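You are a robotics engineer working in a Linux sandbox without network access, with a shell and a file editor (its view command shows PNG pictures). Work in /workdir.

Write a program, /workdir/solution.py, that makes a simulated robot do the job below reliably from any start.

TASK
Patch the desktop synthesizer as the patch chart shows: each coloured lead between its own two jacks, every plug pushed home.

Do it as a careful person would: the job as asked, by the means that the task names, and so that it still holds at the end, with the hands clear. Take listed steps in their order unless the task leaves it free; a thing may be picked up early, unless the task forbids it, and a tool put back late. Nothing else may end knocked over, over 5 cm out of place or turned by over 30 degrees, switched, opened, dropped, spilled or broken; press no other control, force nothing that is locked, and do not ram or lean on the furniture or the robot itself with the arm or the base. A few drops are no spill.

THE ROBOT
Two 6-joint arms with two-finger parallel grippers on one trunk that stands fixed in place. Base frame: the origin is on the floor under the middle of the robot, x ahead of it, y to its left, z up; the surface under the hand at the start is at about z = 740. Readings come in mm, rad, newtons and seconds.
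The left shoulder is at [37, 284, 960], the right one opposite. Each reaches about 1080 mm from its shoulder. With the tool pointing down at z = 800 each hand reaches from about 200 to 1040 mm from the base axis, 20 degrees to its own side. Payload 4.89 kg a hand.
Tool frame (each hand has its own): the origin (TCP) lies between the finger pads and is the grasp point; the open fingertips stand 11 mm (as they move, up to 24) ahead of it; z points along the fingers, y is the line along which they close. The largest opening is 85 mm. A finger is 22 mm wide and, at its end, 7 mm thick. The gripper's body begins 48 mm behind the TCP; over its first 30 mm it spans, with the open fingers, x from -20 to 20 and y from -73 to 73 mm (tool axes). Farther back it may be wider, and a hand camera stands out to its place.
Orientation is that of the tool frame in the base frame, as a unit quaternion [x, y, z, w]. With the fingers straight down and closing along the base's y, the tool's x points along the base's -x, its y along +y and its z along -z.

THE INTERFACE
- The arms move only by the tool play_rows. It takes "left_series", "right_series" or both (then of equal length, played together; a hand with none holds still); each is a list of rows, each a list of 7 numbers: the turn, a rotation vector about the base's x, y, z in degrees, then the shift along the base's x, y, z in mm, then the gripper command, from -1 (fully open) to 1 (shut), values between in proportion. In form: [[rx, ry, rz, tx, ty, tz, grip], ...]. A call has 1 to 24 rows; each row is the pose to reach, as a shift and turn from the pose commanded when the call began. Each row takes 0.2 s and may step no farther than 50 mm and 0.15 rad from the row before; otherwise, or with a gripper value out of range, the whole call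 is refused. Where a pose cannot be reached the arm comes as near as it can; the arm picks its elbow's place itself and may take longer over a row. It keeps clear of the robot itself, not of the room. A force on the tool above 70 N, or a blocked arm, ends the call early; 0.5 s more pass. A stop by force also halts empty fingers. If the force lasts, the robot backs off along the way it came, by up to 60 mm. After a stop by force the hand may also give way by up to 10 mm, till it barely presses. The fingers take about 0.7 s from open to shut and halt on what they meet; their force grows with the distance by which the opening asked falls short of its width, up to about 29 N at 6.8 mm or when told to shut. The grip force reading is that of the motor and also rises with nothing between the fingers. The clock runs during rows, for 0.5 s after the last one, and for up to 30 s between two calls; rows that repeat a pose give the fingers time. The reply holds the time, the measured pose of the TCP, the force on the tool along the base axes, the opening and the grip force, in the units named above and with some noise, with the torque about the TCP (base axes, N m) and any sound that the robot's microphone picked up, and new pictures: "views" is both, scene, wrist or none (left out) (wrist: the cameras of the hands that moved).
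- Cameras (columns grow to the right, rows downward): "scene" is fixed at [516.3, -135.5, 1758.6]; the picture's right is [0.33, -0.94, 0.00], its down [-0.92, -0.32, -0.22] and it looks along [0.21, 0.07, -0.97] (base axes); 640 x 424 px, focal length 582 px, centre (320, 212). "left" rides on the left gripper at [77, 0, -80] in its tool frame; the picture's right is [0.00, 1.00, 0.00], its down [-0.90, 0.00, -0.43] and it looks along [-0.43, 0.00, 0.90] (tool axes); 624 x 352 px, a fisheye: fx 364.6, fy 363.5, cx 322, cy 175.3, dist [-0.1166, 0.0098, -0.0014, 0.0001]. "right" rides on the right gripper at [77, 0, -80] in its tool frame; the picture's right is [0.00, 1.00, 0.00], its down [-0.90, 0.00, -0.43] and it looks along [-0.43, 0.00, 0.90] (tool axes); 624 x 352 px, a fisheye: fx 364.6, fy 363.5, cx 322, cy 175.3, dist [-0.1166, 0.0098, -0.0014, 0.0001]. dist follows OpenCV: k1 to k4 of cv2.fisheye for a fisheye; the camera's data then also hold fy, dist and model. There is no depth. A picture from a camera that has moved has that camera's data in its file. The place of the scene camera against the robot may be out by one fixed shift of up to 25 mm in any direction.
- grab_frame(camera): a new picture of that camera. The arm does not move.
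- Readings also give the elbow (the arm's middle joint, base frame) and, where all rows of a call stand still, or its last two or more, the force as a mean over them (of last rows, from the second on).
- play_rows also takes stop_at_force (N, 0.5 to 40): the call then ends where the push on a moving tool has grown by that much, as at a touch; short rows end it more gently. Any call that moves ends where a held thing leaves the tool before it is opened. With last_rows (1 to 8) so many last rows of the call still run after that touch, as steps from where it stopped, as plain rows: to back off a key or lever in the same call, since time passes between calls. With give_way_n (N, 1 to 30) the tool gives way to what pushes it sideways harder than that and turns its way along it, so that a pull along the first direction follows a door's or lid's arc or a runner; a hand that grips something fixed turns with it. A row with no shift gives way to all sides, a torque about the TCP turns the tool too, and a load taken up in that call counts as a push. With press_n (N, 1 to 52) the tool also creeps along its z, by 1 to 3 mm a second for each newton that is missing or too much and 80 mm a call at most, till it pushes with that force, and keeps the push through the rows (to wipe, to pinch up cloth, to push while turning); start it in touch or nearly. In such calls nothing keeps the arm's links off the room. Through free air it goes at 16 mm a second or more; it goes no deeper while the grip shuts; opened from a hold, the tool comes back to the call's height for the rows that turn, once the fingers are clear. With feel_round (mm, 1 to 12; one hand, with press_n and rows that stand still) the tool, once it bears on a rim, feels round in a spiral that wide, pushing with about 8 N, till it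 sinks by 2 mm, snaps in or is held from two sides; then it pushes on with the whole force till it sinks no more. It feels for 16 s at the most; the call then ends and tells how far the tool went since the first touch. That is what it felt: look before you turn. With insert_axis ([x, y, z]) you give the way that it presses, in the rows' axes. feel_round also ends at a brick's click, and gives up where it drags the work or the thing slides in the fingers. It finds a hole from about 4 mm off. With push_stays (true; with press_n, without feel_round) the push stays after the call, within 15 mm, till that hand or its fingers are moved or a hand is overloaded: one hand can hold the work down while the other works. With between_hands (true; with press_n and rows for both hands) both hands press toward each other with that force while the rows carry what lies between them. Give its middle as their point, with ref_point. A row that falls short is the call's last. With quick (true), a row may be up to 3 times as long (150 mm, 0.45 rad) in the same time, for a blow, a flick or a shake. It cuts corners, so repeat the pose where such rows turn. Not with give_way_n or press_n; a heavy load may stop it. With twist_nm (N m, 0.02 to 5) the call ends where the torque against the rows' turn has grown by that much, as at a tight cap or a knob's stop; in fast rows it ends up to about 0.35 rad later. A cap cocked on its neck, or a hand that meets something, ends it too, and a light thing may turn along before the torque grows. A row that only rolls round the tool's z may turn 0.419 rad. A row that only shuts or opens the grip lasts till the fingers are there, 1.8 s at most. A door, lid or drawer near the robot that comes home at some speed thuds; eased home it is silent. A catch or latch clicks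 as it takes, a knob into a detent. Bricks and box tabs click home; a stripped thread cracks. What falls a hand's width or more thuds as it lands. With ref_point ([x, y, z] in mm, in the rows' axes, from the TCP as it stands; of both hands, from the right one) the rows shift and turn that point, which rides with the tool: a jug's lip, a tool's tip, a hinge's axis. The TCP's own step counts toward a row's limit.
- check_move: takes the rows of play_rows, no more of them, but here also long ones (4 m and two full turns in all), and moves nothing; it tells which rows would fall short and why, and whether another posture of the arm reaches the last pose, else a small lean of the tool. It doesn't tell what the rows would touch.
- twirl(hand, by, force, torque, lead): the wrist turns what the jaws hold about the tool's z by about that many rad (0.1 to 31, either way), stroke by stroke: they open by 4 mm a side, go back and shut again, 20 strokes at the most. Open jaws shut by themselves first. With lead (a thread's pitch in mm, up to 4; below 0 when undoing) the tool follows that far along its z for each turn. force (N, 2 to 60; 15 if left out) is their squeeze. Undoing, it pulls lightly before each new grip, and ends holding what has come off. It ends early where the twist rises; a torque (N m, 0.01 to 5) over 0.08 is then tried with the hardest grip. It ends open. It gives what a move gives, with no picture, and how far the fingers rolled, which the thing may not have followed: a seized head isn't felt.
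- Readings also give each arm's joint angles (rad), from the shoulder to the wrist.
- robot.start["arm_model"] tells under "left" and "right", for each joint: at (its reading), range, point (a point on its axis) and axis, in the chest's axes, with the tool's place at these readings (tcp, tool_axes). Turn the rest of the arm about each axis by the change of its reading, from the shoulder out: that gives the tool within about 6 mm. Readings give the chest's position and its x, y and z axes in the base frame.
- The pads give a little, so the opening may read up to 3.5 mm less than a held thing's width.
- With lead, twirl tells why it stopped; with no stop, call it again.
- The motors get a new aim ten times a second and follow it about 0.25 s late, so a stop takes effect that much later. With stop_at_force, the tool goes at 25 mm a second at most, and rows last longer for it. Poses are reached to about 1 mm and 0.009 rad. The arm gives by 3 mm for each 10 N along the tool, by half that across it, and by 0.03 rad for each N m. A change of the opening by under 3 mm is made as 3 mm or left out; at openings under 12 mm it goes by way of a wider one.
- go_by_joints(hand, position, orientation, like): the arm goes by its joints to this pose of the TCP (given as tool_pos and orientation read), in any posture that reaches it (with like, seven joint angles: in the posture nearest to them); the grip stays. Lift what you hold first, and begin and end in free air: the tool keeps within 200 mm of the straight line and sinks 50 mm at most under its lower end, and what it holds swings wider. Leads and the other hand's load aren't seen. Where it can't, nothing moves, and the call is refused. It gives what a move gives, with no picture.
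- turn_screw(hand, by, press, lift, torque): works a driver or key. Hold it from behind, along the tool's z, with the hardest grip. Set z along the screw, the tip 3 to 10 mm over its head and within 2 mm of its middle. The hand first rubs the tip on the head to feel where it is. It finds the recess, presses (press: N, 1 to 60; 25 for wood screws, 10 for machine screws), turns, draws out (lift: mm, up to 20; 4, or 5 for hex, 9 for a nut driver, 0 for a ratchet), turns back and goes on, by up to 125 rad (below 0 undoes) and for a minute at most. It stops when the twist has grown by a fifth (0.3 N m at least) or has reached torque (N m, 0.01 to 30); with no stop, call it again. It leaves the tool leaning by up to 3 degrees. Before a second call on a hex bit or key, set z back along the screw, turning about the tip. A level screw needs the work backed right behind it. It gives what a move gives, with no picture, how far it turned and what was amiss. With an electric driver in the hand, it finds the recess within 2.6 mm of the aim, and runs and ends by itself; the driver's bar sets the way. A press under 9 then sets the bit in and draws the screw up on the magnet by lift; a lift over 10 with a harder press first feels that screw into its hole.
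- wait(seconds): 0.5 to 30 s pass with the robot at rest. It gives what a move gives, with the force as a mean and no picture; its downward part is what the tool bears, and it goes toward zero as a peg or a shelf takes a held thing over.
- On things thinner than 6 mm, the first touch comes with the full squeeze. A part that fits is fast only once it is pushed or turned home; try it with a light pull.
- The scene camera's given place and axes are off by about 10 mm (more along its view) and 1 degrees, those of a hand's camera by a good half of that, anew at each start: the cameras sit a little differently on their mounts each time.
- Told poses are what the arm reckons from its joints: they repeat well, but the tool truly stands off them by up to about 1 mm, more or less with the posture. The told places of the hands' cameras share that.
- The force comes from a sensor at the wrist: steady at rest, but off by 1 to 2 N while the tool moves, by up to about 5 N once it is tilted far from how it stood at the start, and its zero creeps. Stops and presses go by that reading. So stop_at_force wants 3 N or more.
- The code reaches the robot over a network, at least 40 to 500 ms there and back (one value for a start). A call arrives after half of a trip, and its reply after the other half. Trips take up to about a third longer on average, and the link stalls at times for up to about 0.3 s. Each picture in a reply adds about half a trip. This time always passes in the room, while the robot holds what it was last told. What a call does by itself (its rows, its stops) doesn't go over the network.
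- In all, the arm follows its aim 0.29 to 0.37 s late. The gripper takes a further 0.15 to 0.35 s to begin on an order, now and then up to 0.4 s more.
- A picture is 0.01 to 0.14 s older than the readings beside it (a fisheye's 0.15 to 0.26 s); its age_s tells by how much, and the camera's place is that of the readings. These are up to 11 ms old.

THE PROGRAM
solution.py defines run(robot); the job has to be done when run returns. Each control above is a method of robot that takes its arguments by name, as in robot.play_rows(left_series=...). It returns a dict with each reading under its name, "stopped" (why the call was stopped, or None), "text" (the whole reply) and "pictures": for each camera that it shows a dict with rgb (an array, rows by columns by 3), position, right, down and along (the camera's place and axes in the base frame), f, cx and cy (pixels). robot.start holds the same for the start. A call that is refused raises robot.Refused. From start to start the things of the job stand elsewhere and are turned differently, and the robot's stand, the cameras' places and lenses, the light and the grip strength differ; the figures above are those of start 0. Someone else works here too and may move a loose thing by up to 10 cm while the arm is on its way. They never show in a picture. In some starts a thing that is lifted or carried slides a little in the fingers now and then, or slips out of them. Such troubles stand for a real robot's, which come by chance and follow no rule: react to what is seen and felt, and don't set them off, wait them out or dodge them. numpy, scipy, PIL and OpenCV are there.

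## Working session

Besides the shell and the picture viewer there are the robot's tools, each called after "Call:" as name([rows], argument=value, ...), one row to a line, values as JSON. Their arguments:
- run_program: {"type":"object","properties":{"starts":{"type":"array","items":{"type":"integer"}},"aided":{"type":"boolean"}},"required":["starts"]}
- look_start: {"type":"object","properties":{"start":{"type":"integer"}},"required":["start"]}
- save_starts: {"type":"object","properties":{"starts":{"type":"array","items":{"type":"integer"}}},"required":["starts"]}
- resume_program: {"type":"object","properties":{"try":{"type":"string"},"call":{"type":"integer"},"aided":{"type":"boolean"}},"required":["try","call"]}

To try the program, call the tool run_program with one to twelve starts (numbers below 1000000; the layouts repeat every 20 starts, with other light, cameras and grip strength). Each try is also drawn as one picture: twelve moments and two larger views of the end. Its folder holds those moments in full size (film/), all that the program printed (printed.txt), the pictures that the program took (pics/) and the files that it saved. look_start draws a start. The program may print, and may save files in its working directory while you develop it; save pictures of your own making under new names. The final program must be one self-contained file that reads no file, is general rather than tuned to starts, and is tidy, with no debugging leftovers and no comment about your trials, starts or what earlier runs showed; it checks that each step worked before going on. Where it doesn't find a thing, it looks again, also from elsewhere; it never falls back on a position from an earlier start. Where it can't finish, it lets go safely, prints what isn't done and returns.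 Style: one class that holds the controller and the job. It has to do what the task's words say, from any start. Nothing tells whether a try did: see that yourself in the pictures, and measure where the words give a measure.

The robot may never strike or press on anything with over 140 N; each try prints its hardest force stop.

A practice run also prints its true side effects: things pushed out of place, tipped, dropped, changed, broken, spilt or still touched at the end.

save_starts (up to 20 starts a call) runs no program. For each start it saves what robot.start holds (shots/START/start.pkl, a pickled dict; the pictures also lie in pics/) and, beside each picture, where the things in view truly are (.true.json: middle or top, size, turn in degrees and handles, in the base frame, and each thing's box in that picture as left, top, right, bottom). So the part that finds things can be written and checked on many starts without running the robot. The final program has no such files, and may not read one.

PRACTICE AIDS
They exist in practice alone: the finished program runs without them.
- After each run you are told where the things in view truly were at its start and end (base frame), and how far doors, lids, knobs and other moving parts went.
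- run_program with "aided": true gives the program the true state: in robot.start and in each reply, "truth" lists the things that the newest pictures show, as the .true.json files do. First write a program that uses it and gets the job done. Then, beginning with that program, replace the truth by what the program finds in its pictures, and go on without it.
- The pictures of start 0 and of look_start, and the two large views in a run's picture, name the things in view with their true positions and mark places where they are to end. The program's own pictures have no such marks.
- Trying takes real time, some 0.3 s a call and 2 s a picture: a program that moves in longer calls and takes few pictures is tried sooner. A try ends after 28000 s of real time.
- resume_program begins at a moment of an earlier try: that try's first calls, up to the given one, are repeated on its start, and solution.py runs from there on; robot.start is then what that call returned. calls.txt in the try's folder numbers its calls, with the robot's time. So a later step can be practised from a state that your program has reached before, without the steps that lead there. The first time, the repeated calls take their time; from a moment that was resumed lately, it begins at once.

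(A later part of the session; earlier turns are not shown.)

```bash
cd /workdir && ls && cat mk.sh && cat p0_head.py
```

```text
__pycache__
base.py
cam.py
dataset.py
job.py
lib.py
mk.sh
mont.py
mt.py
p0_head.py
p1_job.py
p2_dev.py
pics
plan_view.py
runs
shots
sm.py
solution.py
start0
stats.py
t1.py
t10.py
t11.py
t12.py
t13.py
t14.py
t15.py
t2.py
t3.py
t4.py
t5.py
t6.py
t7.py
t8.py
t9.py
tmp
vis.py
vw.py
x1.py
x2.py
cat p0_head.py p1_job.py > job.py; cat job.py p2_dev.py > solution.py; python3 -c "import solution"
"""Patch the desktop synthesizer as its chart shows. Lengths are in mm, forces in N, angles in degrees."""
from itertools import product
from types import SimpleNamespace

import cv2
import numpy as np
from scipy.optimize import least_squares, minimize
from scipy.spatial.transform import Rotation

HANDS = ("left", "right")
SIDE = {"left": 1.0, "right": -1.0}
UP, LEVEL = np.array([0.0, 0.0, 1.0]), np.array([1.0, 1.0, 0.0])
TOOL_DOWN = np.diag([-1.0, 1.0, -1.0])
CAMERA_AT = np.array([77.0, 0.0, -80.0])
CAMERA_AXES = Rotation.from_euler("YZ", [-25.5, 90], degrees=True).as_matrix()
WIDE, NARROW, SHUT = 85.0, 24.0, 0.0
FINGER_TIP, FINGER_HALF = 24.3, 11.0

TABLE = 740.0
SYNTH_HALF = np.array([90.0, 162.0, 25.0])
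JACKS = list(product(range(7), range(2)))
JACK_AT = np.array([[-12.0 - 48.0 * row, 42.0 * (3 - column), 0.0] for column, row in JACKS])
CHART_LEAN = 30.0
CHART_DOTS = np.array([[0.0, 55.4 * (3 - column), 203.5 - 63.5 * row] for column, row in JACKS])
FEET, FOOT_RADIUS = np.array([[x, y, -50.0] for x in (-65, 65) for y in (-125, 125)]), 11.0
DESK_HALF = 490.0

COLOURS = ("red", "blue", "yellow", "green", "white")
PIN, BODY, BOOT, PLUG_RADIUS = 14.0, 24.0, 10.0, 5.9
# How far a folded lead reaches behind its plugs, a plug from the lead's seated end, and a lead hangs below the hand.
LOOP, TETHER, HANG = 205.0, 260.0, 345.0
PECKS = ((0, 0), (2, 0), (-2, 0), (4, 0), (-4, 0), (1, 1.7), (1, -1.7), (-1, 1.7), (-1, -1.7), (6, 0), (-6, 0),
         (3, 1.7), (3, -1.7), (-3, 1.7), (-3, -1.7))
SLANTS_TO_PLUG, SLANTS_TO_MOVE = (50, 45, 55, 60, 39), (10, 0, 20, -10, 30, -20)


# Geometry

def unit(v):
    v = np.asarray(v, float)
    return v / np.maximum(length(v)[..., None], 1e-9)


def length(v):
    return np.linalg.norm(v, axis=-1)


def turn(axes, *degrees):
    angles = np.stack(np.broadcast_arrays(*degrees), -1)
    matrices = Rotation.from_euler(axes, angles.reshape(-1, len(axes)), degrees=True).as_matrix()
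    return matrices.reshape(angles.shape[:-1] + (3, 3))


def from_rotvec(v):
    return Rotation.from_rotvec(v).as_matrix()


def rotvec(matrix):
    return Rotation.from_matrix(matrix).as_rotvec()


def ramp(value, zero, one):
    return np.clip((value - zero) / (one - zero), 0, 1)


def circle(count):
    around = np.arange(count) * 2 * np.pi / count
    return np.stack([np.cos(around), np.sin(around), 0 * around], 1)


def sphere(count):
    z = np.linspace(-1, 1, count)
    around = np.arange(count) * np.pi * (3 - np.sqrt(5))
    return np.stack([np.sqrt(1 - z * z) * np.cos(around), np.sqrt(1 - z * z) * np.sin(around), z], 1)


def plane_points(origin, axes, half_x, half_y, step):
    """A raster of points on the plane through origin that the first two axes span."""
    a, b = np.meshgrid(np.arange(-half_x, half_x + step / 2, step),
                       np.arange(-half_y, half_y + step / 2, step), indexing="ij")
    return origin + a[..., None] * axes[:, 0] + b[..., None] * axes[:, 1]


def box(origin, axes, low, high):
    low, high = np.array(low, float), np.array(high, float)
    return origin + axes @ (low + high) / 2, axes, (high - low) / 2


def box_distance(boxes, points):
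    """Signed distance from each point to the nearest box."""
    nearest = np.full(points.shape[:-1], np.inf)
    for centre, axes, half in boxes:
        beyond = abs((points - centre) @ axes) - half
        nearest = np.minimum(nearest, length(np.maximum(beyond, 0)) + np.minimum(beyond.max(-1), 0))
    return nearest


# The hand and the arm

def hand_shape(opening):
    """Spheres (x, y, z, radius in the tool frame) that cover the finger pads, and the rest of the hand."""
    half = opening / 2
    tip = FINGER_TIP - 13.3 * ramp(opening, 11, WIDE) ** 2
    pads = [(x, side * (half + y), tip - z, 0) for x in (-FINGER_HALF, FINGER_HALF) for side in (-1, 1)
            for y, z in ((0, 0), (7, 0), (0, 9), (7, 6), (13, 9))]
    rest = [(x, side * (half + y), tip - z, 3) for x in (-10, 10) for side in (-1, 1)
            for y in (2, 12) for z in (20, 29, 38)]
    rest += [(x, side * y, z, 9) for x in (-11, 11) for side in (-1, 1) for z in np.arange(-24, -100, -10.0)
             for y in np.linspace(half + 6, np.interp(z, [-70, -24], [58 + half / 5, half + 21]), 4)]
    rest += [(0, 0, z, 41) for z in (-95, -120, -145, -170)] + [(0, 0, z, 54) for z in (-205, -242)]
    rest += [(83, 0, -98, 21), (60, 0, -110, 14)]
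    rest += [(-46, y, z, 12) for y in (-11, 11) for z in (-94, -113)]
    return np.array(pads, float), np.array(rest, float)


def arm_posture(shoulder, side, tcp, axes):
    """For tool poses: the arm's azimuth and three wrist angles, its stretch, and points along the wrist."""
    wrist = tcp - 242 * axes[..., 2]
    out = wrist - shoulder
    azimuth = np.degrees(np.arctan2(out[:, 1], out[:, 0]) + side * np.arcsin(np.minimum(133.3 / length(out[:, :2]), 1)))
    plane = turn("z", azimuth)
    angles = Rotation.from_matrix(plane.transpose(0, 2, 1) @ axes @ TOOL_DOWN).as_euler("YXZ", degrees=True)
    bend = wrist - 99.7 * turn("ZY", azimuth, angles[:, 0])[..., 0]
    forearm = bend + side * 133.3 * plane[..., 1]
    links = np.stack([(wrist + bend) / 2, bend, (bend + forearm) / 2, forearm,
                      forearm + 90 * unit(shoulder - forearm)], 1)
    return np.column_stack([azimuth, angles]), length(forearm - shoulder), links


def gaze(eye, target, yaw):
    """Tool pose that puts the hand camera at eye, looking at target, the hand facing yaw."""
    along = unit(target - eye)
    right = turn("z", yaw)[:, 1]
    right = unit(right - along * (right @ along))
    axes = np.array([right, np.cross(along, right), along]).T @ CAMERA_AXES.T
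    return eye - axes @ CAMERA_AT, axes


def hold_on_plug(slant, depth, back=2.0):
    """A plug's shoulder and pin direction in the tool frame, for fingers that slant toward its pin.

    The pads' leading corner reaches depth past the plug's axis; the other stays back behind its shoulder.
    """
    pin, across = turn("y", -slant)[:, [0, 2]].T
    along = np.array([FINGER_HALF, 0, FINGER_TIP]) @ pin + back
    beside = np.array([-FINGER_HALF, 0, FINGER_TIP]) @ across - depth
    return SimpleNamespace(shoulder=along * pin + beside * across, pin=pin)


def tool_pose(hold, shoulder, pin, side):
    """The tool pose that brings a held plug to shoulder and pin, with the fingers closing along side."""
    there, here = (np.array([p, s, np.cross(p, s)]).T for p, s in ((pin, side), (hold.pin, [0, 1, 0])))
    axes = there @ here.T
    return shoulder - axes @ hold.shoulder, axes


# Cameras

def make_view(picture):
    """A picture with its camera's told pose and lens."""
    u, _, vt = np.linalg.svd(np.array([picture["right"], picture["down"], picture["along"]], float).T)
    return SimpleNamespace(
        rgb=picture["rgb"], pos=np.array(picture["position"], float), axes=u @ vt,
        focal=np.array([picture["f"], picture.get("fy", picture["f"])]),
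        centre=np.array([picture["cx"], picture["cy"]]),
        dist=picture["dist"] if picture.get("model") == "fisheye" else None)


def remounted(view, mount):
    """The view with its camera shifted and turned on its mount."""
    return SimpleNamespace(**{**vars(view), "pos": view.pos + view.axes @ mount[:3],
                              "axes": view.axes @ from_rotvec(np.radians(mount[3:]))})


def project(view, points):
    local = (points - view.pos) @ view.axes
    radius = np.maximum(np.hypot(local[..., 0], local[..., 1]), 1e-9)
    angle = np.minimum(np.arctan2(radius, local[..., 2]), 1.4)
    spread = np.tan(angle) if view.dist is None else angle * np.polyval([*view.dist[::-1], 1], angle ** 2)
    return local[..., :2] * (spread / radius)[..., None] * view.focal + view.centre


def sample(image, pixels, outside=0):
    flat = pixels.astype(np.float32).reshape(-1, 2)
    grid = np.resize(flat, (len(flat) // 1024 + 1, 1024, 2))
    values = cv2.remap(image, grid, None, cv2.INTER_LINEAR, borderValue=(outside,) * 4)
    return values.reshape((-1,) + image.shape[2:])[:len(flat)].reshape(pixels.shape[:-1] + image.shape[2:])


def peaks(response, points, window, least):
    """Local maxima of a raster, placed to a fraction of its step."""
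    top = (response >= cv2.dilate(response, np.ones((window, window), np.uint8))) & (response > least)
    top[[0, -1]] = top[:, [0, -1]] = False
    i, j = np.nonzero(top)
    found = points[i, j]
    for di, dj in ((1, 0), (0, 1)):
        before, at, after = response[i - di, j - dj], response[i, j], response[i + di, j + dj]
        shift = (before - after) / (2 * (before + after - 2 * at) - 1e-9)
        found = found + shift[:, None] * (points[di, dj] - points[0, 0])
    return found


def disc(radius):
    return cv2.getStructuringElement(cv2.MORPH_ELLIPSE, (2 * int(radius) + 1,) * 2)


# The synthesizer: its pose is [x, y, z of the panel, yaw]

def jack_points(synth):
    return synth[:3] + JACK_AT @ turn("z", synth[3]).T


def wall_distance(synth, points):
    """How far points lie outside the synthesizer as seen from above; below zero inside."""
    return box_distance([(synth[:3], turn("z", synth[3]), SYNTH_HALF * [1, 1, 100])], points)


def loop_distance(plugs, points):
    """How far points lie from the middle line of a lead that is folded in two."""
    start, pin = np.mean([plug.middle for plug in plugs], axis=0), unit(sum(plug.pin for plug in plugs))
    behind = np.clip((start - points) @ pin, 0, LOOP - 20)
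    return length((points - start + behind[..., None] * pin) * LEVEL)


def find_rings(view, points, step, least):
    """The middles of bright jack rings on a raster of points."""
    grey = sample(np.log(view.rgb.mean(2, dtype=np.float32) + 10), project(view, points), 3.5)
    radius = np.hypot(*np.meshgrid(*[np.arange(-int(11 / step), int(11 / step) + 1) * step] * 2))
    ring = (ramp(radius, 8 + step / 2, 8 - step / 2) * ramp(radius, 2.2 - step / 2, 2.2 + step / 2)).astype(np.float32)
    ring -= ring.mean()
    mean = cv2.blur(grey, ring.shape)
    spread = np.sqrt(np.maximum(cv2.blur(grey * grey, ring.shape) - mean * mean, 0.01))
    response = cv2.filter2D(grey, -1, ring) / (spread * ring.std() * ring.size)
    return peaks(response, points, 2 * int(7.5 / step) + 1, least)


def find_synth(view, around, reach):
    """Search a view for the grid of jacks; gives how many jacks support it, and the pose."""
    rings = find_rings(view, plane_points(around, np.eye(3), *reach, 1.5), 1.5, 0.7)
    grey = view.rgb.mean(2, dtype=np.float32)
    best = (0, None)
    gaps = rings[:, None] - rings[None]
    for a, b in zip(*np.nonzero(abs(length(gaps) - 42) < 3)):
        yaw = np.degrees(np.arctan2(-gaps[a, b, 0], gaps[a, b, 1]))
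        for offset in JACK_AT if abs(yaw) < 60 else ():
            synth = np.append(rings[a] - turn("z", yaw) @ offset, yaw)
            for _ in range(2):
                distance = length(jack_points(synth)[:, None] - rings)
                hit = distance.min(1) < 7
                if hit.sum() < 4:
                    break
                model, seen = JACK_AT[hit] @ [1, 1j, 0], rings[distance.argmin(1)[hit]] @ [1, 1j, 0]
                spin = np.angle(np.vdot(model - model.mean(), seen - seen.mean()))
                middle = seen.mean() - model.mean() * np.exp(1j * spin)
                synth = np.array([middle.real, middle.imag, around[2], np.degrees(spin)])
            else:
                # The bright name strip behind the far row, and the dark panel before it, fix row and column.
                strip, panel = (sample(grey, project(view, jack_points(synth)[::2] + turn("z", synth[3]) @ [x, y, 0]))
                                for x, y in ((33, 15), (16, 12)))
                support = hit.sum() + 0.5 * np.sum(strip > 1.5 * panel + 5)
                if support > best[0]:
                    best = (support, synth)
    return best


def jack_sightings(view, synth, within=17, least=0.82):
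    """Indices and pixels of the jacks that a view shows near where they are expected."""
    axes = turn("z", synth[3])
    rings = find_rings(view, plane_points(synth[:3] + axes @ [-36, 0, 0], axes, 54, 156, 0.5), 0.5, least)
    if not len(rings):
        return np.zeros(0, int), np.zeros((0, 2))
    distance = length(jack_points(synth)[:, None] - rings)
    index = np.flatnonzero(distance.min(1) < within)
    return index, project(view, rings[distance.argmin(1)[index]])


def calibrate(views, synth):
    """The camera's true seat on the hand, and the synthesizer's pose, from several views of its jacks."""
    mount = np.zeros(6)
    for _ in range(2):
        seen = [(view, *jack_sightings(remounted(view, mount), synth)) for view in views]

        def misfit(x):
            jacks = jack_points(x[6:])
            errors = [(project(remounted(view, x[:6]), jacks[index]) - pixels).ravel() for view, index, pixels in seen]
            return np.concatenate(errors + [x[:3] / 30, x[3:6] / 3, [x[8] - TABLE - 2 * SYNTH_HALF[2]]])

        fit = least_squares(misfit, np.concatenate([mount, synth]), loss="soft_l1", f_scale=0.3)
        mount, synth = fit.x[:6], fit.x[6:]
    good = sum(len(index) >= 4 for _, index, _ in seen) >= 3 and np.median(abs(fit.fun)) < 0.5
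    return mount, synth, good


def colour_cast(views, synth):
    """What white looks like to a camera, taken from the jack rings."""
    rims = jack_points(synth)[:, None] + 5.2 * circle(12)
    colours = np.concatenate([sample(view.rgb, project(view, rims)).reshape(-1, 3) for view in views])
    colours = colours[(colours.max(1) < 250) & (colours.max(1) > 110)].astype(np.float32)
    return np.median(colours / colours[:, :1], axis=0)


# Colours and the chart: its pose is [x, y of the card's lower edge, yaw]

def shades(view):
    """Per pixel: the balanced red, green and blue, and how warm and how lime the hue is."""
    balanced = cv2.GaussianBlur(view.rgb.astype(np.float32), (0, 0), 0.6) / view.cast
    r, g, b = np.moveaxis(balanced / np.percentile(balanced[..., 0], 85), 2, 0)
    total = r + g + b + 0.1
    return r, g, b, (r - g) / total, (g - b) / total


def likeness(view, colour):
    """Per pixel, how much it has a lead's colour."""
    r, g, b, warm, lime = shades(view)
    if colour == "white":
        like = ramp(abs(warm) + abs(lime), 0.18, 0.06) * ramp(b, 0.36, 0.56)
    elif colour == "red":
        like = ramp(warm - 1.2 * abs(lime), 0.02, 0.2)
    elif colour == "blue":
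        like = ramp(-lime - 0.3 * warm, 0.02, 0.16) * ramp(b - r, 0.05, 0.16)
    elif colour == "green":
        like = ramp(np.minimum(-warm, 1.5 * lime), -0.02, 0.14)
    else:
        like = ramp(lime - 0.7 * abs(warm), 0.11, 0.19)
    return (like * ramp(r + g + b, 0.1, 0.3)).astype(np.float32)


def paleness(view):
    """Per pixel, how much paler it is than the desk round it; NaN where the surroundings are pale themselves."""
    balanced = np.minimum(cv2.GaussianBlur(view.rgb.astype(np.float32), (0, 0), 0.6) / view.cast, 255) + 4
    tint = np.log(balanced.max(2) / balanced.min(2))
    around = cv2.medianBlur(np.clip(tint * 150, 0, 255).astype(np.uint8), 2 * int(22 * view.scale) + 1) / 150
    pale = ramp((around - tint) / np.maximum(around - 0.1, 0.1), 0.12, 0.45)
    pale *= ramp(balanced[..., 2] / np.percentile(balanced[..., 0], 85), 0.1, 0.2)
    return np.where(around < 0.25, np.nan, pale).astype(np.float32)


def open_desk(view, colour):
    """Per pixel, 1 where it shows the wooden desk or the lead of that colour."""
    r, _, _, warm, lime = shades(view)
    wood = (r > 0.3) & (warm > 0.03) & (warm < 0.25) & (lime > 0.04) & (likeness(view, "yellow") < 0.5)
    own = cv2.dilate((likeness(view, colour) > 0.5).astype(np.uint8), disc(2)) > 0
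    return ((wood | own) & (view.fingers == 0)).astype(np.float32)


def chart_frame(chart):
    return np.array([chart[0], chart[1], TABLE + 54]), turn("ZY", chart[2], CHART_LEAN)


def read_chart(view, synth):
    """The chart's pose and, for each colour, the two jacks that it marks; None where that isn't plain."""
    bright = np.log(cv2.GaussianBlur(view.rgb.max(2).astype(np.float32), (0, 0), 1) + 10)
    rim = CHART_DOTS[:, None] + circle(6)[:, [2, 0, 1]] * np.array([6.5, 14])[:, None, None, None]

    def contrast(chart, shifts=np.zeros((1, 3))):
        origin, axes = chart_frame(chart)
        levels = sample(bright, project(view, origin + rim @ axes.T + shifts[:, None, None, None]), 4)
        return np.clip(np.mean(levels[:, 0] - levels[:, 1], -1), -0.2, 0.6).mean(-1)

    shifts = plane_points(np.zeros(3), np.eye(3), 120, 160, 5).reshape(-1, 3)
    guesses = [np.array([synth[0] + 180, synth[1], yaw]) for yaw in (-10, -5, 0, 5, 10)]
    scores = np.array([contrast(guess, shifts) for guess in guesses])
    best, shift = np.unravel_index(scores.argmax(), scores.shape)
    start = guesses[best] + shifts[shift]
    chart = minimize(lambda x: -contrast(x)[0], start, method="Nelder-Mead",
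                     options={"initial_simplex": start + np.vstack([np.zeros(3), 3 * np.eye(3)]), "maxfev": 150}).x
    origin, axes = chart_frame(chart)
    dots = CHART_DOTS[:, None] + circle(6)[:, [2, 0, 1]] * np.array([1.5, 6])[:, None, None, None]
    patch = {}
    for colour in COLOURS:
        fill = sample(likeness(view, colour), project(view, origin + dots @ axes.T)).mean(-1).min(0)
        first, second, third = np.argsort(-fill)[:3]
        if fill[second] < 0.5 or fill[third] > 0.7 * fill[second]:
            return None
        patch[colour] = sorted([int(first), int(second)])
    return (chart, patch) if len(set(sum(patch.values(), []))) == 2 * len(COLOURS) else None


# Plugs: a sight is a view and its likeness to one colour, NaN where the view can't tell

def plug_at(shoulder, pin, **more):
    return SimpleNamespace(shoulder=shoulder, pin=pin, middle=shoulder - BODY / 2 * pin, **more)


def outline_match(sights, shoulders, pins, step):
    """Seen coverage, expected coverage and weights round plug poses: each is poses by sights by samples."""
    s, t = (a.ravel() for a in np.meshgrid(np.arange(-44, 9, step * 1.3), np.arange(-10, 10.1, step)))
    results = []
    for view, like in sights:
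        ray = unit(shoulders - 15 * pins - view.pos)
        cosine = np.sum(ray * pins, -1, keepdims=True)
        sine = np.sqrt(np.maximum(1 - cosine ** 2, 0.04))
        points = shoulders[:, None] + s[:, None] * pins[:, None] + t[:, None] * unit(np.cross(pins, ray))[:, None]
        cap = np.sqrt(np.maximum(PLUG_RADIUS ** 2 - t ** 2, 0)) * abs(cosine)
        body = np.minimum(PLUG_RADIUS - abs(t), (BODY / 2 - abs(s + BODY / 2)) * sine + cap)
        tail = np.minimum(np.interp(s, [-BODY - BOOT - 1, -BODY - BOOT, -BODY], [1.8, 2.4, 3.6]) - abs(t), -s - 12)
        seen = sample(like, project(view, points), np.nan)
        metal = (s > 0) & (abs(t) < 2.5) & (body < 0)
        weight = np.isfinite(seen) * sine * np.interp(s, [-44, -34], [0.2, 1]) * ~metal
        results.append((np.nan_to_num(seen), ramp(np.maximum(body, tail), -0.6 * step, 0.6 * step), weight))
    return np.moveaxis(np.array(results), 0, 2)


def overlap(seen, expected, weight):
    common, either = (np.sum(join(seen, expected) * weight, (-2, -1)) for join in (np.minimum, np.maximum))
    return common / (either + 0.01 * seen.shape[-1])


def fit_outline(sights, pose, steps, prior):
    """Fit the parameters of pose(x), which gives shoulder and pin, to a plug's outlines."""
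    def misfit(x):
        shoulder, pin = pose(x)
        seen, expected, weight = outline_match(sights, shoulder[None], pin[None], 1.0)
        return np.concatenate([((seen - expected) * np.sqrt(weight)).ravel(), prior(x)])

    def slopes(x):
        return np.array([(misfit(x + d) - misfit(x - d)) / (2 * d.max()) for d in np.diag(steps)]).T

    shoulder, pin = pose(least_squares(misfit, np.zeros(len(steps)), slopes, x_scale=steps, max_nfev=20, xtol=1e-3).x)
    match = outline_match(sights, shoulder[None], pin[None], 1.0)
    return plug_at(shoulder, pin, score=overlap(*match)[0], scores=overlap(*match[:, :, :, None])[0])


def fit_plug(sights, shoulder, pin, floor):
    """Refine a loose plug's pose; it is taken to lie flat on the floor where that fits about as well."""
    middle = shoulder - BODY / 2 * pin

    def free(x):
        direction = unit(pin + x[3:])
        return middle + x[:3] + BODY / 2 * direction, direction

    def flat(x):
        direction = turn("z", x[2]) @ unit(pin * LEVEL)
        return np.array([middle[0] + x[0], middle[1] + x[1], floor + PLUG_RADIUS]) + BODY / 2 * direction, direction

    plug = fit_outline(sights, free, [0.4] * 3 + [0.02] * 3, lambda x: [*0.02 * x[:3], x[3:] @ pin])
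    middle, pin = plug.middle, plug.pin
    if middle[2] < floor + PLUG_RADIUS + 4 and abs(pin[2]) < 0.25:
        lying = fit_outline(sights, flat, [0.4, 0.4, 1], lambda x: 0.02 * x)
        lying.free = plug  # dev
        if lying.score > plug.score - 0.035 or middle[2] < floor + PLUG_RADIUS:
            return lying
    return plug


def orient_plug(sights, middle, floor):
    """The plug pose about a point that fits the sights best."""
    pins = np.tile(np.vstack([sphere(200), circle(36)]), (3, 1))
    shoulders = middle + pins * np.repeat([8, 12, 16], len(pins) // 3)[:, None]
    lowest = shoulders[:, 2] + np.minimum(PIN * pins[:, 2], -(BODY + BOOT) * pins[:, 2])
    score = overlap(*outline_match(sights, shoulders, pins, 2.0))
    score -= 0.04 * np.maximum(floor - lowest, 0) + 0.05 * abs(pins[:, 2])
    first = score.argmax()
    second = np.where(pins @ pins[first] < 0, score, -1).argmax()
    return max((fit_plug(sights, shoulders[i], pins[i], floor) for i in (first, second)), key=lambda plug: plug.score)


def thick_spots(sights, around, reach, allowed):
    """Points where the sights agree on something as thick as a plug, the likeliest first."""
    points = plane_points(np.array([*around[:2], TABLE + PLUG_RADIUS]), np.eye(3), *reach, 1.5)
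    offsets = np.vstack([np.zeros(3), 3.5 * sphere(12)])
    rise = np.arange(0, 130, 2.0)
    found = []
    for view, like in sights:
        flat = np.nan_to_num(sample(like, project(view, points), np.nan))
        blobs = cv2.GaussianBlur(flat, (0, 0), 2.8) - 0.7 * cv2.GaussianBlur(flat, (0, 0), 9)
        for blob in peaks(blobs, points, 11, 0.28):
            line = blob + rise[:, None] * (view.pos - blob) / (view.pos - blob)[2]
            fill = np.array([sample(other, project(eye, line[:, None] + offsets), np.nan).mean(1) for eye, other in sights])
            support = (np.where(np.isnan(fill), 0, fill - 0.45).sum(0) + 0.15 * (rise == 0)) * allowed(line)
            if support.max() > 0.3:
                found.append((support.max(), line[support.argmax()]))
    spots = []
    for _, point in sorted(found, key=lambda item: -item[0]):
        if all(length(point - other) > 13 for other in spots):
            spots.append(point)
    return spots
```

```bash
cd /workdir && sed -n 1,420p p1_job.py
```

```text
class Patcher:
    """Drives the two arms and does the job. A step that fails raises RuntimeError and is tried afresh."""

    def __init__(self, robot):
        self.robot = robot
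        self.readings = dict(robot.start)
        chest, chest_axes = np.array(robot.start["chest position"]), np.array(robot.start["chest axes"]).T
        self.shoulder = {hand: chest + chest_axes @ [60, 420 * SIDE[hand], 0] for hand in HANDS}
        self.aim = {hand: self.pose(hand) for hand in HANDS}
        self.opening = dict.fromkeys(HANDS, WIDE)
        self.hold = dict.fromkeys(HANDS)
        self.mount = dict.fromkeys(HANDS, np.zeros(6))
        self.cast = dict.fromkeys(HANDS, np.ones(3, np.float32))
        self.synth = self.chart = None
        self.patch = {}
        self.plugged = set()
        self.lying = {colour: [] for colour in COLOURS}
        self.desk_views = []
        self.first_place = self.taken_from = None

    def note(self, *words):
        pass

    # Readings and plain moves

    def pose(self, hand):
        return (np.array(self.readings[hand + "_tool_pos"], float),
                Rotation.from_quat(self.readings[hand + "_orientation"]).as_matrix())

    def force(self, hand):
        return np.array(self.readings.get(hand + "_mean force", self.readings[hand + "_contact_force"]), float)

    def send(self, series, **options):
        """One call of rows, given as a list of poses for each hand that moves; gives the reply's text."""
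        for hand, poses in series.items():
            (tcp, axes), grip = self.aim[hand], 1 - 2 * self.opening[hand] / WIDE
            options[hand + "_series"] = [[*np.degrees(rotvec(a @ axes.T)).tolist(), *(p - tcp).tolist(), grip]
                                         for p, a in poses]
        try:
            self.readings = dict(self.robot.play_rows(**options))
        except self.robot.Refused as refusal:
            raise RuntimeError(f"a move was refused ({refusal})") from refusal
        if self.readings["stopped"] or any(length(self.pose(h)[0] - poses[-1][0]) > 20 for h, poses in series.items()):
            self.aim.update({hand: self.pose(hand) for hand in series})
            raise RuntimeError(f"a move fell short ({self.readings['stopped']})")
        self.aim.update({hand: poses[-1] for hand, poses in series.items()})
        return self.readings["text"]

    def play(self, hand, poses, rest=0, picture=False, **options):
        """Run the hand through poses, one a row, and rest for some rows at the last."""
        poses = list(poses) + list(poses[-1:]) * rest
        heard = ""
        while poses:
            part, poses = poses[:24], poses[24:]
            heard += self.send({hand: part}, **options, **({"views": "wrist"} if picture and not poses else {}))
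        return heard

    def glide(self, hand, goal, step=20, **options):
        """Move straight to a pose."""
        tcp, axes = self.aim[hand]
        spin = rotvec(goal[1] @ axes.T)
        count = int(max(1, np.ceil(length(goal[0] - tcp) / step), np.ceil(length(spin) / 0.12)))
        shares = np.arange(1, count + 1) / count
        return self.play(hand, [(tcp + (goal[0] - tcp) * k, from_rotvec(spin * k) @ axes) for k in shares], **options)

    def shift(self, hand, by, step=20, **options):
        return self.glide(hand, (self.aim[hand][0] + by, self.aim[hand][1]), step, **options)

    def set_fingers(self, hand, opening):
        self.opening[hand] = opening
        self.play(hand, [self.aim[hand]], rest=3)

    # What stands in the way

    def room(self):
        """Boxes round everything that the hands must keep off."""
        panel, axes = self.synth[:3], turn("z", self.synth[3])
        chart = np.array([self.synth[0] + 110, self.synth[1], 0]) if self.chart is None else self.chart
        foot, leaning = chart_frame(chart)
        upright, spare = turn("z", chart[2]), 70 * (self.chart is None)
        return [box(TABLE * UP, np.eye(3), [0, -2000, -500], [2000, 2000, 0]),
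                box(panel, axes, SYNTH_HALF * [-1, -1, -2], SYNTH_HALF * [1, 1, 0]),
                box(panel, axes, [44, -140, 0], [66, 140, 15]),
                box(foot, upright, [-10, -225 - spare, -54], [200, 225 + spare, 0]),
                box(foot, leaning, [0, -212 - spare, 0], [120, 212 + spare, 303]),
                box(foot, upright, [190, -2000, -54], [400, 2000, 1500]),
                box(foot, upright, [-600, DESK_HALF, -54], [200, 2000, 60]),
                box(foot, upright, [-600, -2000, -54], [200, -DESK_HALF, 60]),
                box(foot, upright, [-70, DESK_HALF + 60, 0], [200, 2000, 300])]

    def standing_plugs(self, height=BODY + BOOT, jacks=None):
        mouths = jack_points(self.synth)
        return [box(mouths[jack], np.eye(3), [-5, -5, 0], [5, 5, height]) for jack in jacks or self.plugged]

    def margins(self, hand, poses, opening, boxes, hold=None):
        """For each pose: room left to the joints' limits, to the finger pads, and to the rest of hand and wrist."""
        tcp, axes = (np.array(part) for part in zip(*poses))
        angles, stretch, links = arm_posture(self.shoulder[hand], SIDE[hand], tcp, axes)
        joints = np.min([812 - stretch, stretch - 260, 168 - abs(angles[:, 3]), 66 - abs(angles[:, 2]),
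                         85 - abs(angles[:, 1])], axis=0)
        pads, rest = hand_shape(opening)
        if hold is not None:
            pads = np.vstack([pads, [[*hold.shoulder + s * hold.pin, r] for s, r in ((PIN, 0), (0, 5), (-BODY, 5))]])
        pads, rest = ((box_distance(boxes, tcp[:, None] + part[:, :3] @ axes.transpose(0, 2, 1)) - part[:, 3]).min(1)
                      for part in (pads, rest))
        return joints, pads, np.minimum(rest, box_distance(boxes, links).min(1) - 56)

    def route(self, hand, goal, over, back):
        """Closely spaced poses to a goal, by way of a detour over and back toward the shoulder."""
        tcp, axes = (np.array(part) for part in zip(self.aim[hand], goal))
        angles = arm_posture(self.shoulder[hand], SIDE[hand], tcp, axes)[0]
        t = np.linspace(0, 1, 81)
        along = ramp(t, 0.1, 0.9) if over else t
        places = tcp[0] + along[:, None] * (tcp[1] - tcp[0])
        places += (back * np.sin(np.pi * along))[:, None] * unit((self.shoulder[hand] - places) * LEVEL)
        if over:
            top = tcp[:, 2].max() + over
            places[:, 2] = np.interp(t, [0, 0.25, 0.75, 1], [tcp[0, 2], top, top, tcp[1, 2]])
        between = angles[0] + along[:, None] * (angles[1] - angles[0])
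        return list(zip(places, turn("z", between[:, 0]) @ turn("YXZ", *between[:, 1:].T) @ TOOL_DOWN))

    def travel(self, hand, goal, step=45, **options):
        """Go to a pose through free air, by the smallest detour that keeps clear."""
        boxes = self.room() + self.standing_plugs(110)
        opening = max(self.opening[hand], self.readings[hand + "_opening"])
        best = (-np.inf, None)
        for over, back in sorted(product((0, 1, 50, 110, 190), (0, 70, -70, 150)), key=lambda d: d[0] + abs(d[1])):
            path = self.route(hand, goal, over, back)
            spare = np.array(self.margins(hand, path[::2], opening, boxes, self.hold[hand]))
            wanted = np.minimum(np.minimum(spare[:, 0], spare[:, -1]) - 1, [0, 25, 25])
            lack = min((spare.min(1) - wanted).min(), 0)
            if lack > best[0] + 2 or lack == 0:
                best = (lack, path)
            if lack == 0:
                break
        path = best[1]
        joints, pads, rest = self.margins(hand, path[4:-4:2], opening, self.room(), self.hold[hand])
        if joints.min() < -4 or min(pads.min(), rest.min()) < 0:
            raise RuntimeError(f"the {hand} hand has no free way")
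        tcp, axes = (np.array(part) for part in zip(*path))
        cost = np.cumsum(np.maximum(length(np.diff(tcp, axis=0)) / step,
                                    length(rotvec(axes[1:] @ axes[:-1].transpose(0, 2, 1))) / 0.135))
        marks = np.interp(np.linspace(0, cost[-1], int(cost[-1]) + 2)[1:], np.append(0, cost), np.arange(len(path)))
        rows = []
        for mark in marks:
            i = min(int(mark), len(path) - 2)
            spin = rotvec(axes[i + 1] @ axes[i].T)
            rows.append((tcp[i] + (mark - i) * (tcp[i + 1] - tcp[i]), from_rotvec((mark - i) * spin) @ axes[i]))
        self.play(hand, rows, **options)

    def park(self, hand):
        place = self.shoulder[hand] * [0, 1, 0] + [450, 50 * SIDE[hand], TABLE + 330]
        if length(self.aim[hand][0] - place) > 5:
            self.travel(hand, (place, TOOL_DOWN))

    def take_over(self, hand):
        """Get the other hand out of this one's way."""
        self.park(HANDS[1 - HANDS.index(hand)])

    # Looking

    def view(self, hand, distance):
        """The hand camera's newest picture, with the place of its own fingers in it."""
        told = make_view(self.readings["pictures"][hand])
        view = remounted(told, self.mount[hand])
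        view.told, view.cast, view.scale = told, self.cast[hand], view.focal[0] / distance
        tcp, axes = self.pose(hand)
        half = self.readings[hand + "_opening"] / 2
        tip = hand_shape(2 * half)[0][0, 2]
        view.fingers = np.zeros(view.rgb.shape[:2], np.uint8)
        for side in (-1, 1):
            finger = [(x, side * (half + y), tip - z) for x in (-12, 12) for y, z in ((0, -1), (8, -1), (14, 8), (0, 40), (16, 40))]
            link = [(x, side * (half + y), z) for x in (-18, 18) for y, z in ((3, -16), (25, -16), (-half, -45), (45, -55))]
            for part in (finger, link):
                outline = project(view, tcp + np.array(part) @ axes.T).astype(np.int32)
                cv2.fillConvexPoly(view.fingers, cv2.convexHull(outline), 1)
        return view

    def look(self, hand, target, distance, direction, yaw=0):
        """Take a picture of a target from as near to a direction and distance as the arm and the room allow."""
        self.take_over(hand)
        self.opening[hand] = WIDE
        direction = unit(direction)
        ways = np.vstack([direction, sphere(160)])
        ways = ways[(ways @ direction > 0.7) & (ways[:, 2] > 0.25)]
        choices = list(product(ways, (1, 1.2, 1.5), (0, -35, 35, -70, 70)))
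        eyes = np.array([target + way * distance * far for way, far, _ in choices])
        poses = [gaze(eye, target, yaw + swing) for eye, (_, _, swing) in zip(eyes, choices)]
        joints, pads, rest = self.margins(hand, poses, WIDE, self.room() + self.standing_plugs(90))
        lines = target + np.linspace(0.08, 1, 24)[:, None] * (eyes - target)[:, None]
        blocked = box_distance(self.room()[1:], lines).min(1) < 7
        cost = np.array([np.degrees(np.arccos(min(way @ direction, 1))) + 50 * (far - 1) + 0.12 * abs(swing)
                         for way, far, swing in choices]) + 40 * blocked
        cost[(joints < 5) | (np.minimum(pads, rest) < 18)] = np.inf
        if not np.isfinite(cost.min()):
            raise RuntimeError(f"the {hand} hand can't look at {target.round()}")
        self.travel(hand, poses[cost.argmin()], rest=2, picture=True)
        return self.view(hand, length(eyes[cost.argmin()] - target))

    def sight(self, view, colour):
        like = paleness(view) if colour == "white" else likeness(view, colour)
        like[view.fingers > 0] = np.nan
        if colour == "white":
            edge = np.concatenate([np.linspace(a, b, 9) for a, b in (([-1, -1], [-1, 1]), ([1, -1], [1, 1]))])
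            rim = np.array([[*(SYNTH_HALF[:2] * xy), z] for xy in edge for z in (-50, 0)])
            outline = project(view, self.synth[:3] + rim @ turn("z", self.synth[3]).T).astype(np.int32)
            cv2.fillConvexPoly(like, cv2.convexHull(outline), np.nan)
        return view, like

    def jack_field(self):
        return jack_points(self.synth).mean(0)

    def locate_synth(self):
        """Find the synthesizer in the first pictures, or else from other places."""
        around = np.array([720.0, 0.0, TABLE + 2 * SYNTH_HALF[2]])
        pictures = list(self.robot.start["pictures"].values())
        for hand, x in product(HANDS, (520, 640)):
            support, synth = max((find_synth(make_view(p), around, (300, 500)) for p in pictures), key=lambda s: s[0])
            if support >= 8:
                return synth
            self.glide(hand, (np.array([x, 200 * SIDE[hand], TABLE + 380]), TOOL_DOWN), 45, rest=2, picture=True)
            pictures = [self.readings["pictures"][hand]]
        raise RuntimeError("the synthesizer wasn't found")

    def look_at_synth(self, hand):
        """Look down on the jacks, and follow the synthesizer if it isn't where it was thought to be."""
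        for distance in (250, 340, 420):
            view = self.look(hand, self.jack_field(), distance, [-0.25, 0, 1], self.synth[3])
            if self.chart is not None and len(jack_sightings(view, self.synth, 2.5)[0]) >= 12 - len(self.plugged):
                return view
            support, synth = find_synth(view, self.synth[:3], (200, 300))
            if support >= 13 - len(self.plugged):
                self.synth = synth
                return view
        raise RuntimeError("the jacks aren't to be seen")

    def calibrate_camera(self, hand):
        for distance in (200, 230, 260):
            views = [self.look_at_synth(hand)]
            side, axes = SIDE[hand], turn("z", self.synth[3])
            for direction, yaw in (([-0.4, 0.5 * side, 0.8], -55 * side), ([-0.85, -0.1 * side, 0.5], 0),
                                   ([-0.3, -0.5 * side, 0.8], 10 * side)):
                views.append(self.look(hand, self.jack_field(), distance, axes @ direction, self.synth[3] + yaw))
            mount, synth, good = calibrate([view.told for view in views], self.synth)
            self.note("calibrated", hand, mount, synth, good)
            if good:
                self.mount[hand], self.synth = mount, synth
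                self.cast[hand] = colour_cast([remounted(view.told, mount) for view in views], synth)
                return
        raise RuntimeError(f"the {hand} camera couldn't be calibrated")

    def study_chart(self, hand):
        for height, sideways in ((150, 0), (190, 0.25), (110, -0.25)):
            target = self.synth[:3] + [230, 0, height]
            found = read_chart(self.look(hand, target, 340, [-0.95, sideways, 0.3]), self.synth)
            if found:
                self.chart, self.patch = found
                self.note("chart", *found)
                return

    # Finding plugs

    def floor_under(self, point):
        return self.synth[2] if wall_distance(self.synth, point) < 0 else TABLE

    def seated(self, colour):
        return [jack for jack in self.patch[colour] if jack in self.plugged]

    def is_loose_plug(self, plug):
        """Whether a fit is borne out by two views at least, and is neither a seated plug nor inside something."""
        boxes = self.room() + self.standing_plugs(60)
        return plug.score > 0.6 and np.sum(plug.scores > 0.5) >= 2 and box_distance(boxes, plug.middle) > 2

    def loose_plugs(self, views, colour, around, reach):
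        """The plugs of a colour that the views show outside the jacks, the plainest first."""
        sights = [self.sight(view, colour) for view in views]
        boxes = self.room() + self.standing_plugs(60)
        spots = thick_spots(sights, around, reach, lambda points: box_distance(boxes, points) > 3.5)
        fits = [orient_plug(sights, spot, self.floor_under(spot)) for spot in spots[:6]]
        plugs = []
        for plug in sorted(fits, key=lambda fit: -fit.score):
            self.note("  candidate", colour, plug)
            if self.is_loose_plug(plug) and all(length(plug.middle - other.middle) > 11 for other in plugs):
                plugs.append(plug)
        return plugs[:2 - len(self.seated(colour))]

    def nearer_hand(self, point):
        return "left" if point[1] > self.synth[1] else "right"

    def beside_synth(self, hand):
        return np.array([self.synth[0] - 50, self.synth[1] + 280 * SIDE[hand], TABLE])

    def overview(self, target):
        hand = self.nearer_hand(target)
        side = SIDE[hand]
        views = [self.look(hand, target, 330, direction) for direction in
                 ([-0.55, -0.1 * side, 0.8], [-0.1, -0.3 * side, 1], [-0.3, 0.45 * side, 0.85])]
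        self.desk_views += views
        return views

    def search(self, colour):
        """Look for a lead's loose plugs: where they are expected, then all over the desk."""
        places = [self.beside_synth(hand) for hand in HANDS] + [self.jack_field() - [60, 0, 0]]
        if self.lying[colour]:
            expected = np.mean([plug.middle for plug in self.lying[colour]], axis=0)
            places = [expected] + sorted(places, key=lambda place: length(place - expected))
        for place in places:
            plugs = self.loose_plugs(self.overview(place), colour, place, (230, 260))
            if plugs:
                self.lying[colour] = plugs
                return plugs
        return []

    def examine(self, hand, colour, plug):
        """Look closely at a plug from two sides, and from others while one of the views is poor."""
        above = unit(UP - 0.99 * plug.pin * plug.pin[2] + [-0.3, 0, 0])
        across = unit(np.cross(plug.pin, above))

        def look_from(side, along=0.0):
            return self.look(hand, plug.middle, 190, above + 0.8 * side * across + 0.3 * UP + along * plug.pin)

        def fitted(views):
            sights = [self.sight(view, colour) for view in views]
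            return fit_plug(sights, plug.shoulder, plug.pin, self.floor_under(plug.middle))

        views = [look_from(-1), look_from(1)]
        closer = fitted(views)
        if closer.score < 0.7:
            near = self.loose_plugs(views, colour, plug.middle, (130, 130))
            plug = closer = min(near, key=lambda other: length(other.middle - plug.middle), default=closer)
        for along in (0.7, -0.7):
            if closer.scores.min() < 0.76:
                poor = closer.scores.argmin()
                others = [look_from(2 * poor - 1, along) if i == poor else view for i, view in enumerate(views)]
                closer, views = max((closer, views), (fitted(others), others), key=lambda fit: fit[0].scores.min())
        self.note("examined", colour, closer)
        if not self.is_loose_plug(closer):
            raise RuntimeError(f"the {colour} plug isn't where it was seen")
        return closer, views

    # Taking a plug

    def grasp_pose(self, grasp, plug):
        side = unit(grasp.side - plug.pin * (grasp.side @ plug.pin))
        return tool_pose(grasp.hold, plug.shoulder, plug.pin, side)

    def plan_grasp(self, hand, plug, slants):
        """The best of the grasps with these slants that the arm and the room allow, or None."""
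        level = unit(np.cross(UP, -plug.pin) + [0, 1e-6, 0])
        rolls = (0,) if abs(plug.pin[2]) < 0.05 else np.arange(-180, 180, 12)
        grasps = [SimpleNamespace(hand=hand, slant=slant, depth=depth, hold=hold_on_plug(slant, depth),
                                  side=from_rotvec(np.radians(roll) * plug.pin) @ level)
                  for slant, depth, roll in product(slants, (8, 6.5, 5, 4), rolls)]
        poses = [self.grasp_pose(grasp, plug) for grasp in grasps]
        boxes = self.room() + self.standing_plugs()
        joints, pads, rest = self.margins(hand, poses, NARROW, boxes)
        ways = [unit(UP - axes[:, 2]) for _, axes in poses]
        before = self.margins(hand, [(tcp + 40 * way, axes) for (tcp, axes), way in zip(poses, ways)], NARROW, boxes)
        joints, rest = np.minimum(joints, before[0]), np.minimum(rest, before[2])
        cost = np.array([0.1 * abs(grasp.slant - slants[0]) + 3 * max(5 - grasp.depth, 0) - 0.3 * grasp.depth
                         + 6 * abs(grasp.side[2]) + 2 * axes[2, 2] for grasp, (_, axes) in zip(grasps, poses)])
        cost -= 0.3 * np.minimum(rest, 12) + 0.05 * np.minimum(joints, 30)
        cost[(joints < 0) | (pads < 0.4) | (rest < 0) | (before[1] < 5)] = np.inf
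        best = cost.argmin()
        grasps[best].cost, grasps[best].way = cost[best], ways[best]
        return grasps[best] if np.isfinite(cost[best]) else None

    def choose_grasp(self, hands, plug, jack):
        """A grasp that serves to push the plug into the jack, else one that can at least move it, else None."""
        grasps = []
        for hand in hands:
            slants = [s for s in SLANTS_TO_PLUG if self.plan_insertion(hand, jack, hold_on_plug(s, 5)) is not None]
            direct = self.plan_grasp(hand, plug, slants) if slants else None
            grasp = direct or self.plan_grasp(hand, plug, SLANTS_TO_MOVE + SLANTS_TO_PLUG)
            if grasp:
                grasp.direct = direct is not None
                grasp.cost += 20 * (not grasp.direct) + 2 * (hand != self.nearer_hand(plug.middle))
                grasps.append(grasp)
        return min(grasps, key=lambda grasp: grasp.cost, default=None)

    def take(self, grasp, colour, plug, views):
        """Grasp a plug after a last look from right above it, and lift it a little."""
        hand = grasp.hand
        self.note("grasp", grasp)
        self.take_over(hand)
        self.opening[hand] = NARROW
        tcp, axes = self.grasp_pose(grasp, plug)
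        self.travel(hand, (tcp + 40 * grasp.way, axes), rest=2, picture=True)
        if views:
            sights = [self.sight(view, colour) for view in views + [self.view(hand, 170)]]
            final = fit_plug(sights, plug.shoulder, plug.pin, self.floor_under(plug.middle))
            self.note("last look", colour, final)
            if 0 < final.scores[-1] < 0.4 or length(final.middle - plug.middle) > 6:
                raise RuntimeError(f"the {colour} plug has moved")
            plug = final if final.score > plug.score - 0.05 else plug
        tcp, axes = self.grasp_pose(grasp, plug)
        tcp = tcp + max(0.9 - self.margins(hand, [(tcp, axes)], SHUT, self.room())[1][0], 0) * UP
        self.glide(hand, (tcp + 12 * grasp.way, axes), 15, rest=1)
        unloaded = self.force(hand)
        self.glide(hand, (tcp, axes), 6, rest=2)
        self.note("down", self.pose(hand)[0] - tcp, self.force(hand) - unloaded)
        if length(self.force(hand) - unloaded) > 10:
            raise RuntimeError(f"the fingers met something beside the {colour} plug")
        self.set_fingers(hand, SHUT)
        tcp, axes = self.pose(hand)
        pin = unit(plug.pin @ axes * [1, 0, 1])
        self.hold[hand] = SimpleNamespace(shoulder=(plug.middle - tcp) @ axes * [1, 0, 1] + BODY / 2 * pin, pin=pin)
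        self.note("closed", self.readings[hand + "_opening"], self.hold[hand], grasp.hold)
        if not self.grips_plug(hand):
            self.let_go(hand)
            raise RuntimeError(f"the fingers didn't close on the {colour} plug alone")
        self.shift(hand, 30 * UP, 10, rest=1)

    def grips_plug(self, hand):
        return abs(self.readings[hand + "_opening"] - 2 * PLUG_RADIUS) < 1.8

    def let_go(self, hand):
        """Open the fingers a little and draw the hand back."""
```

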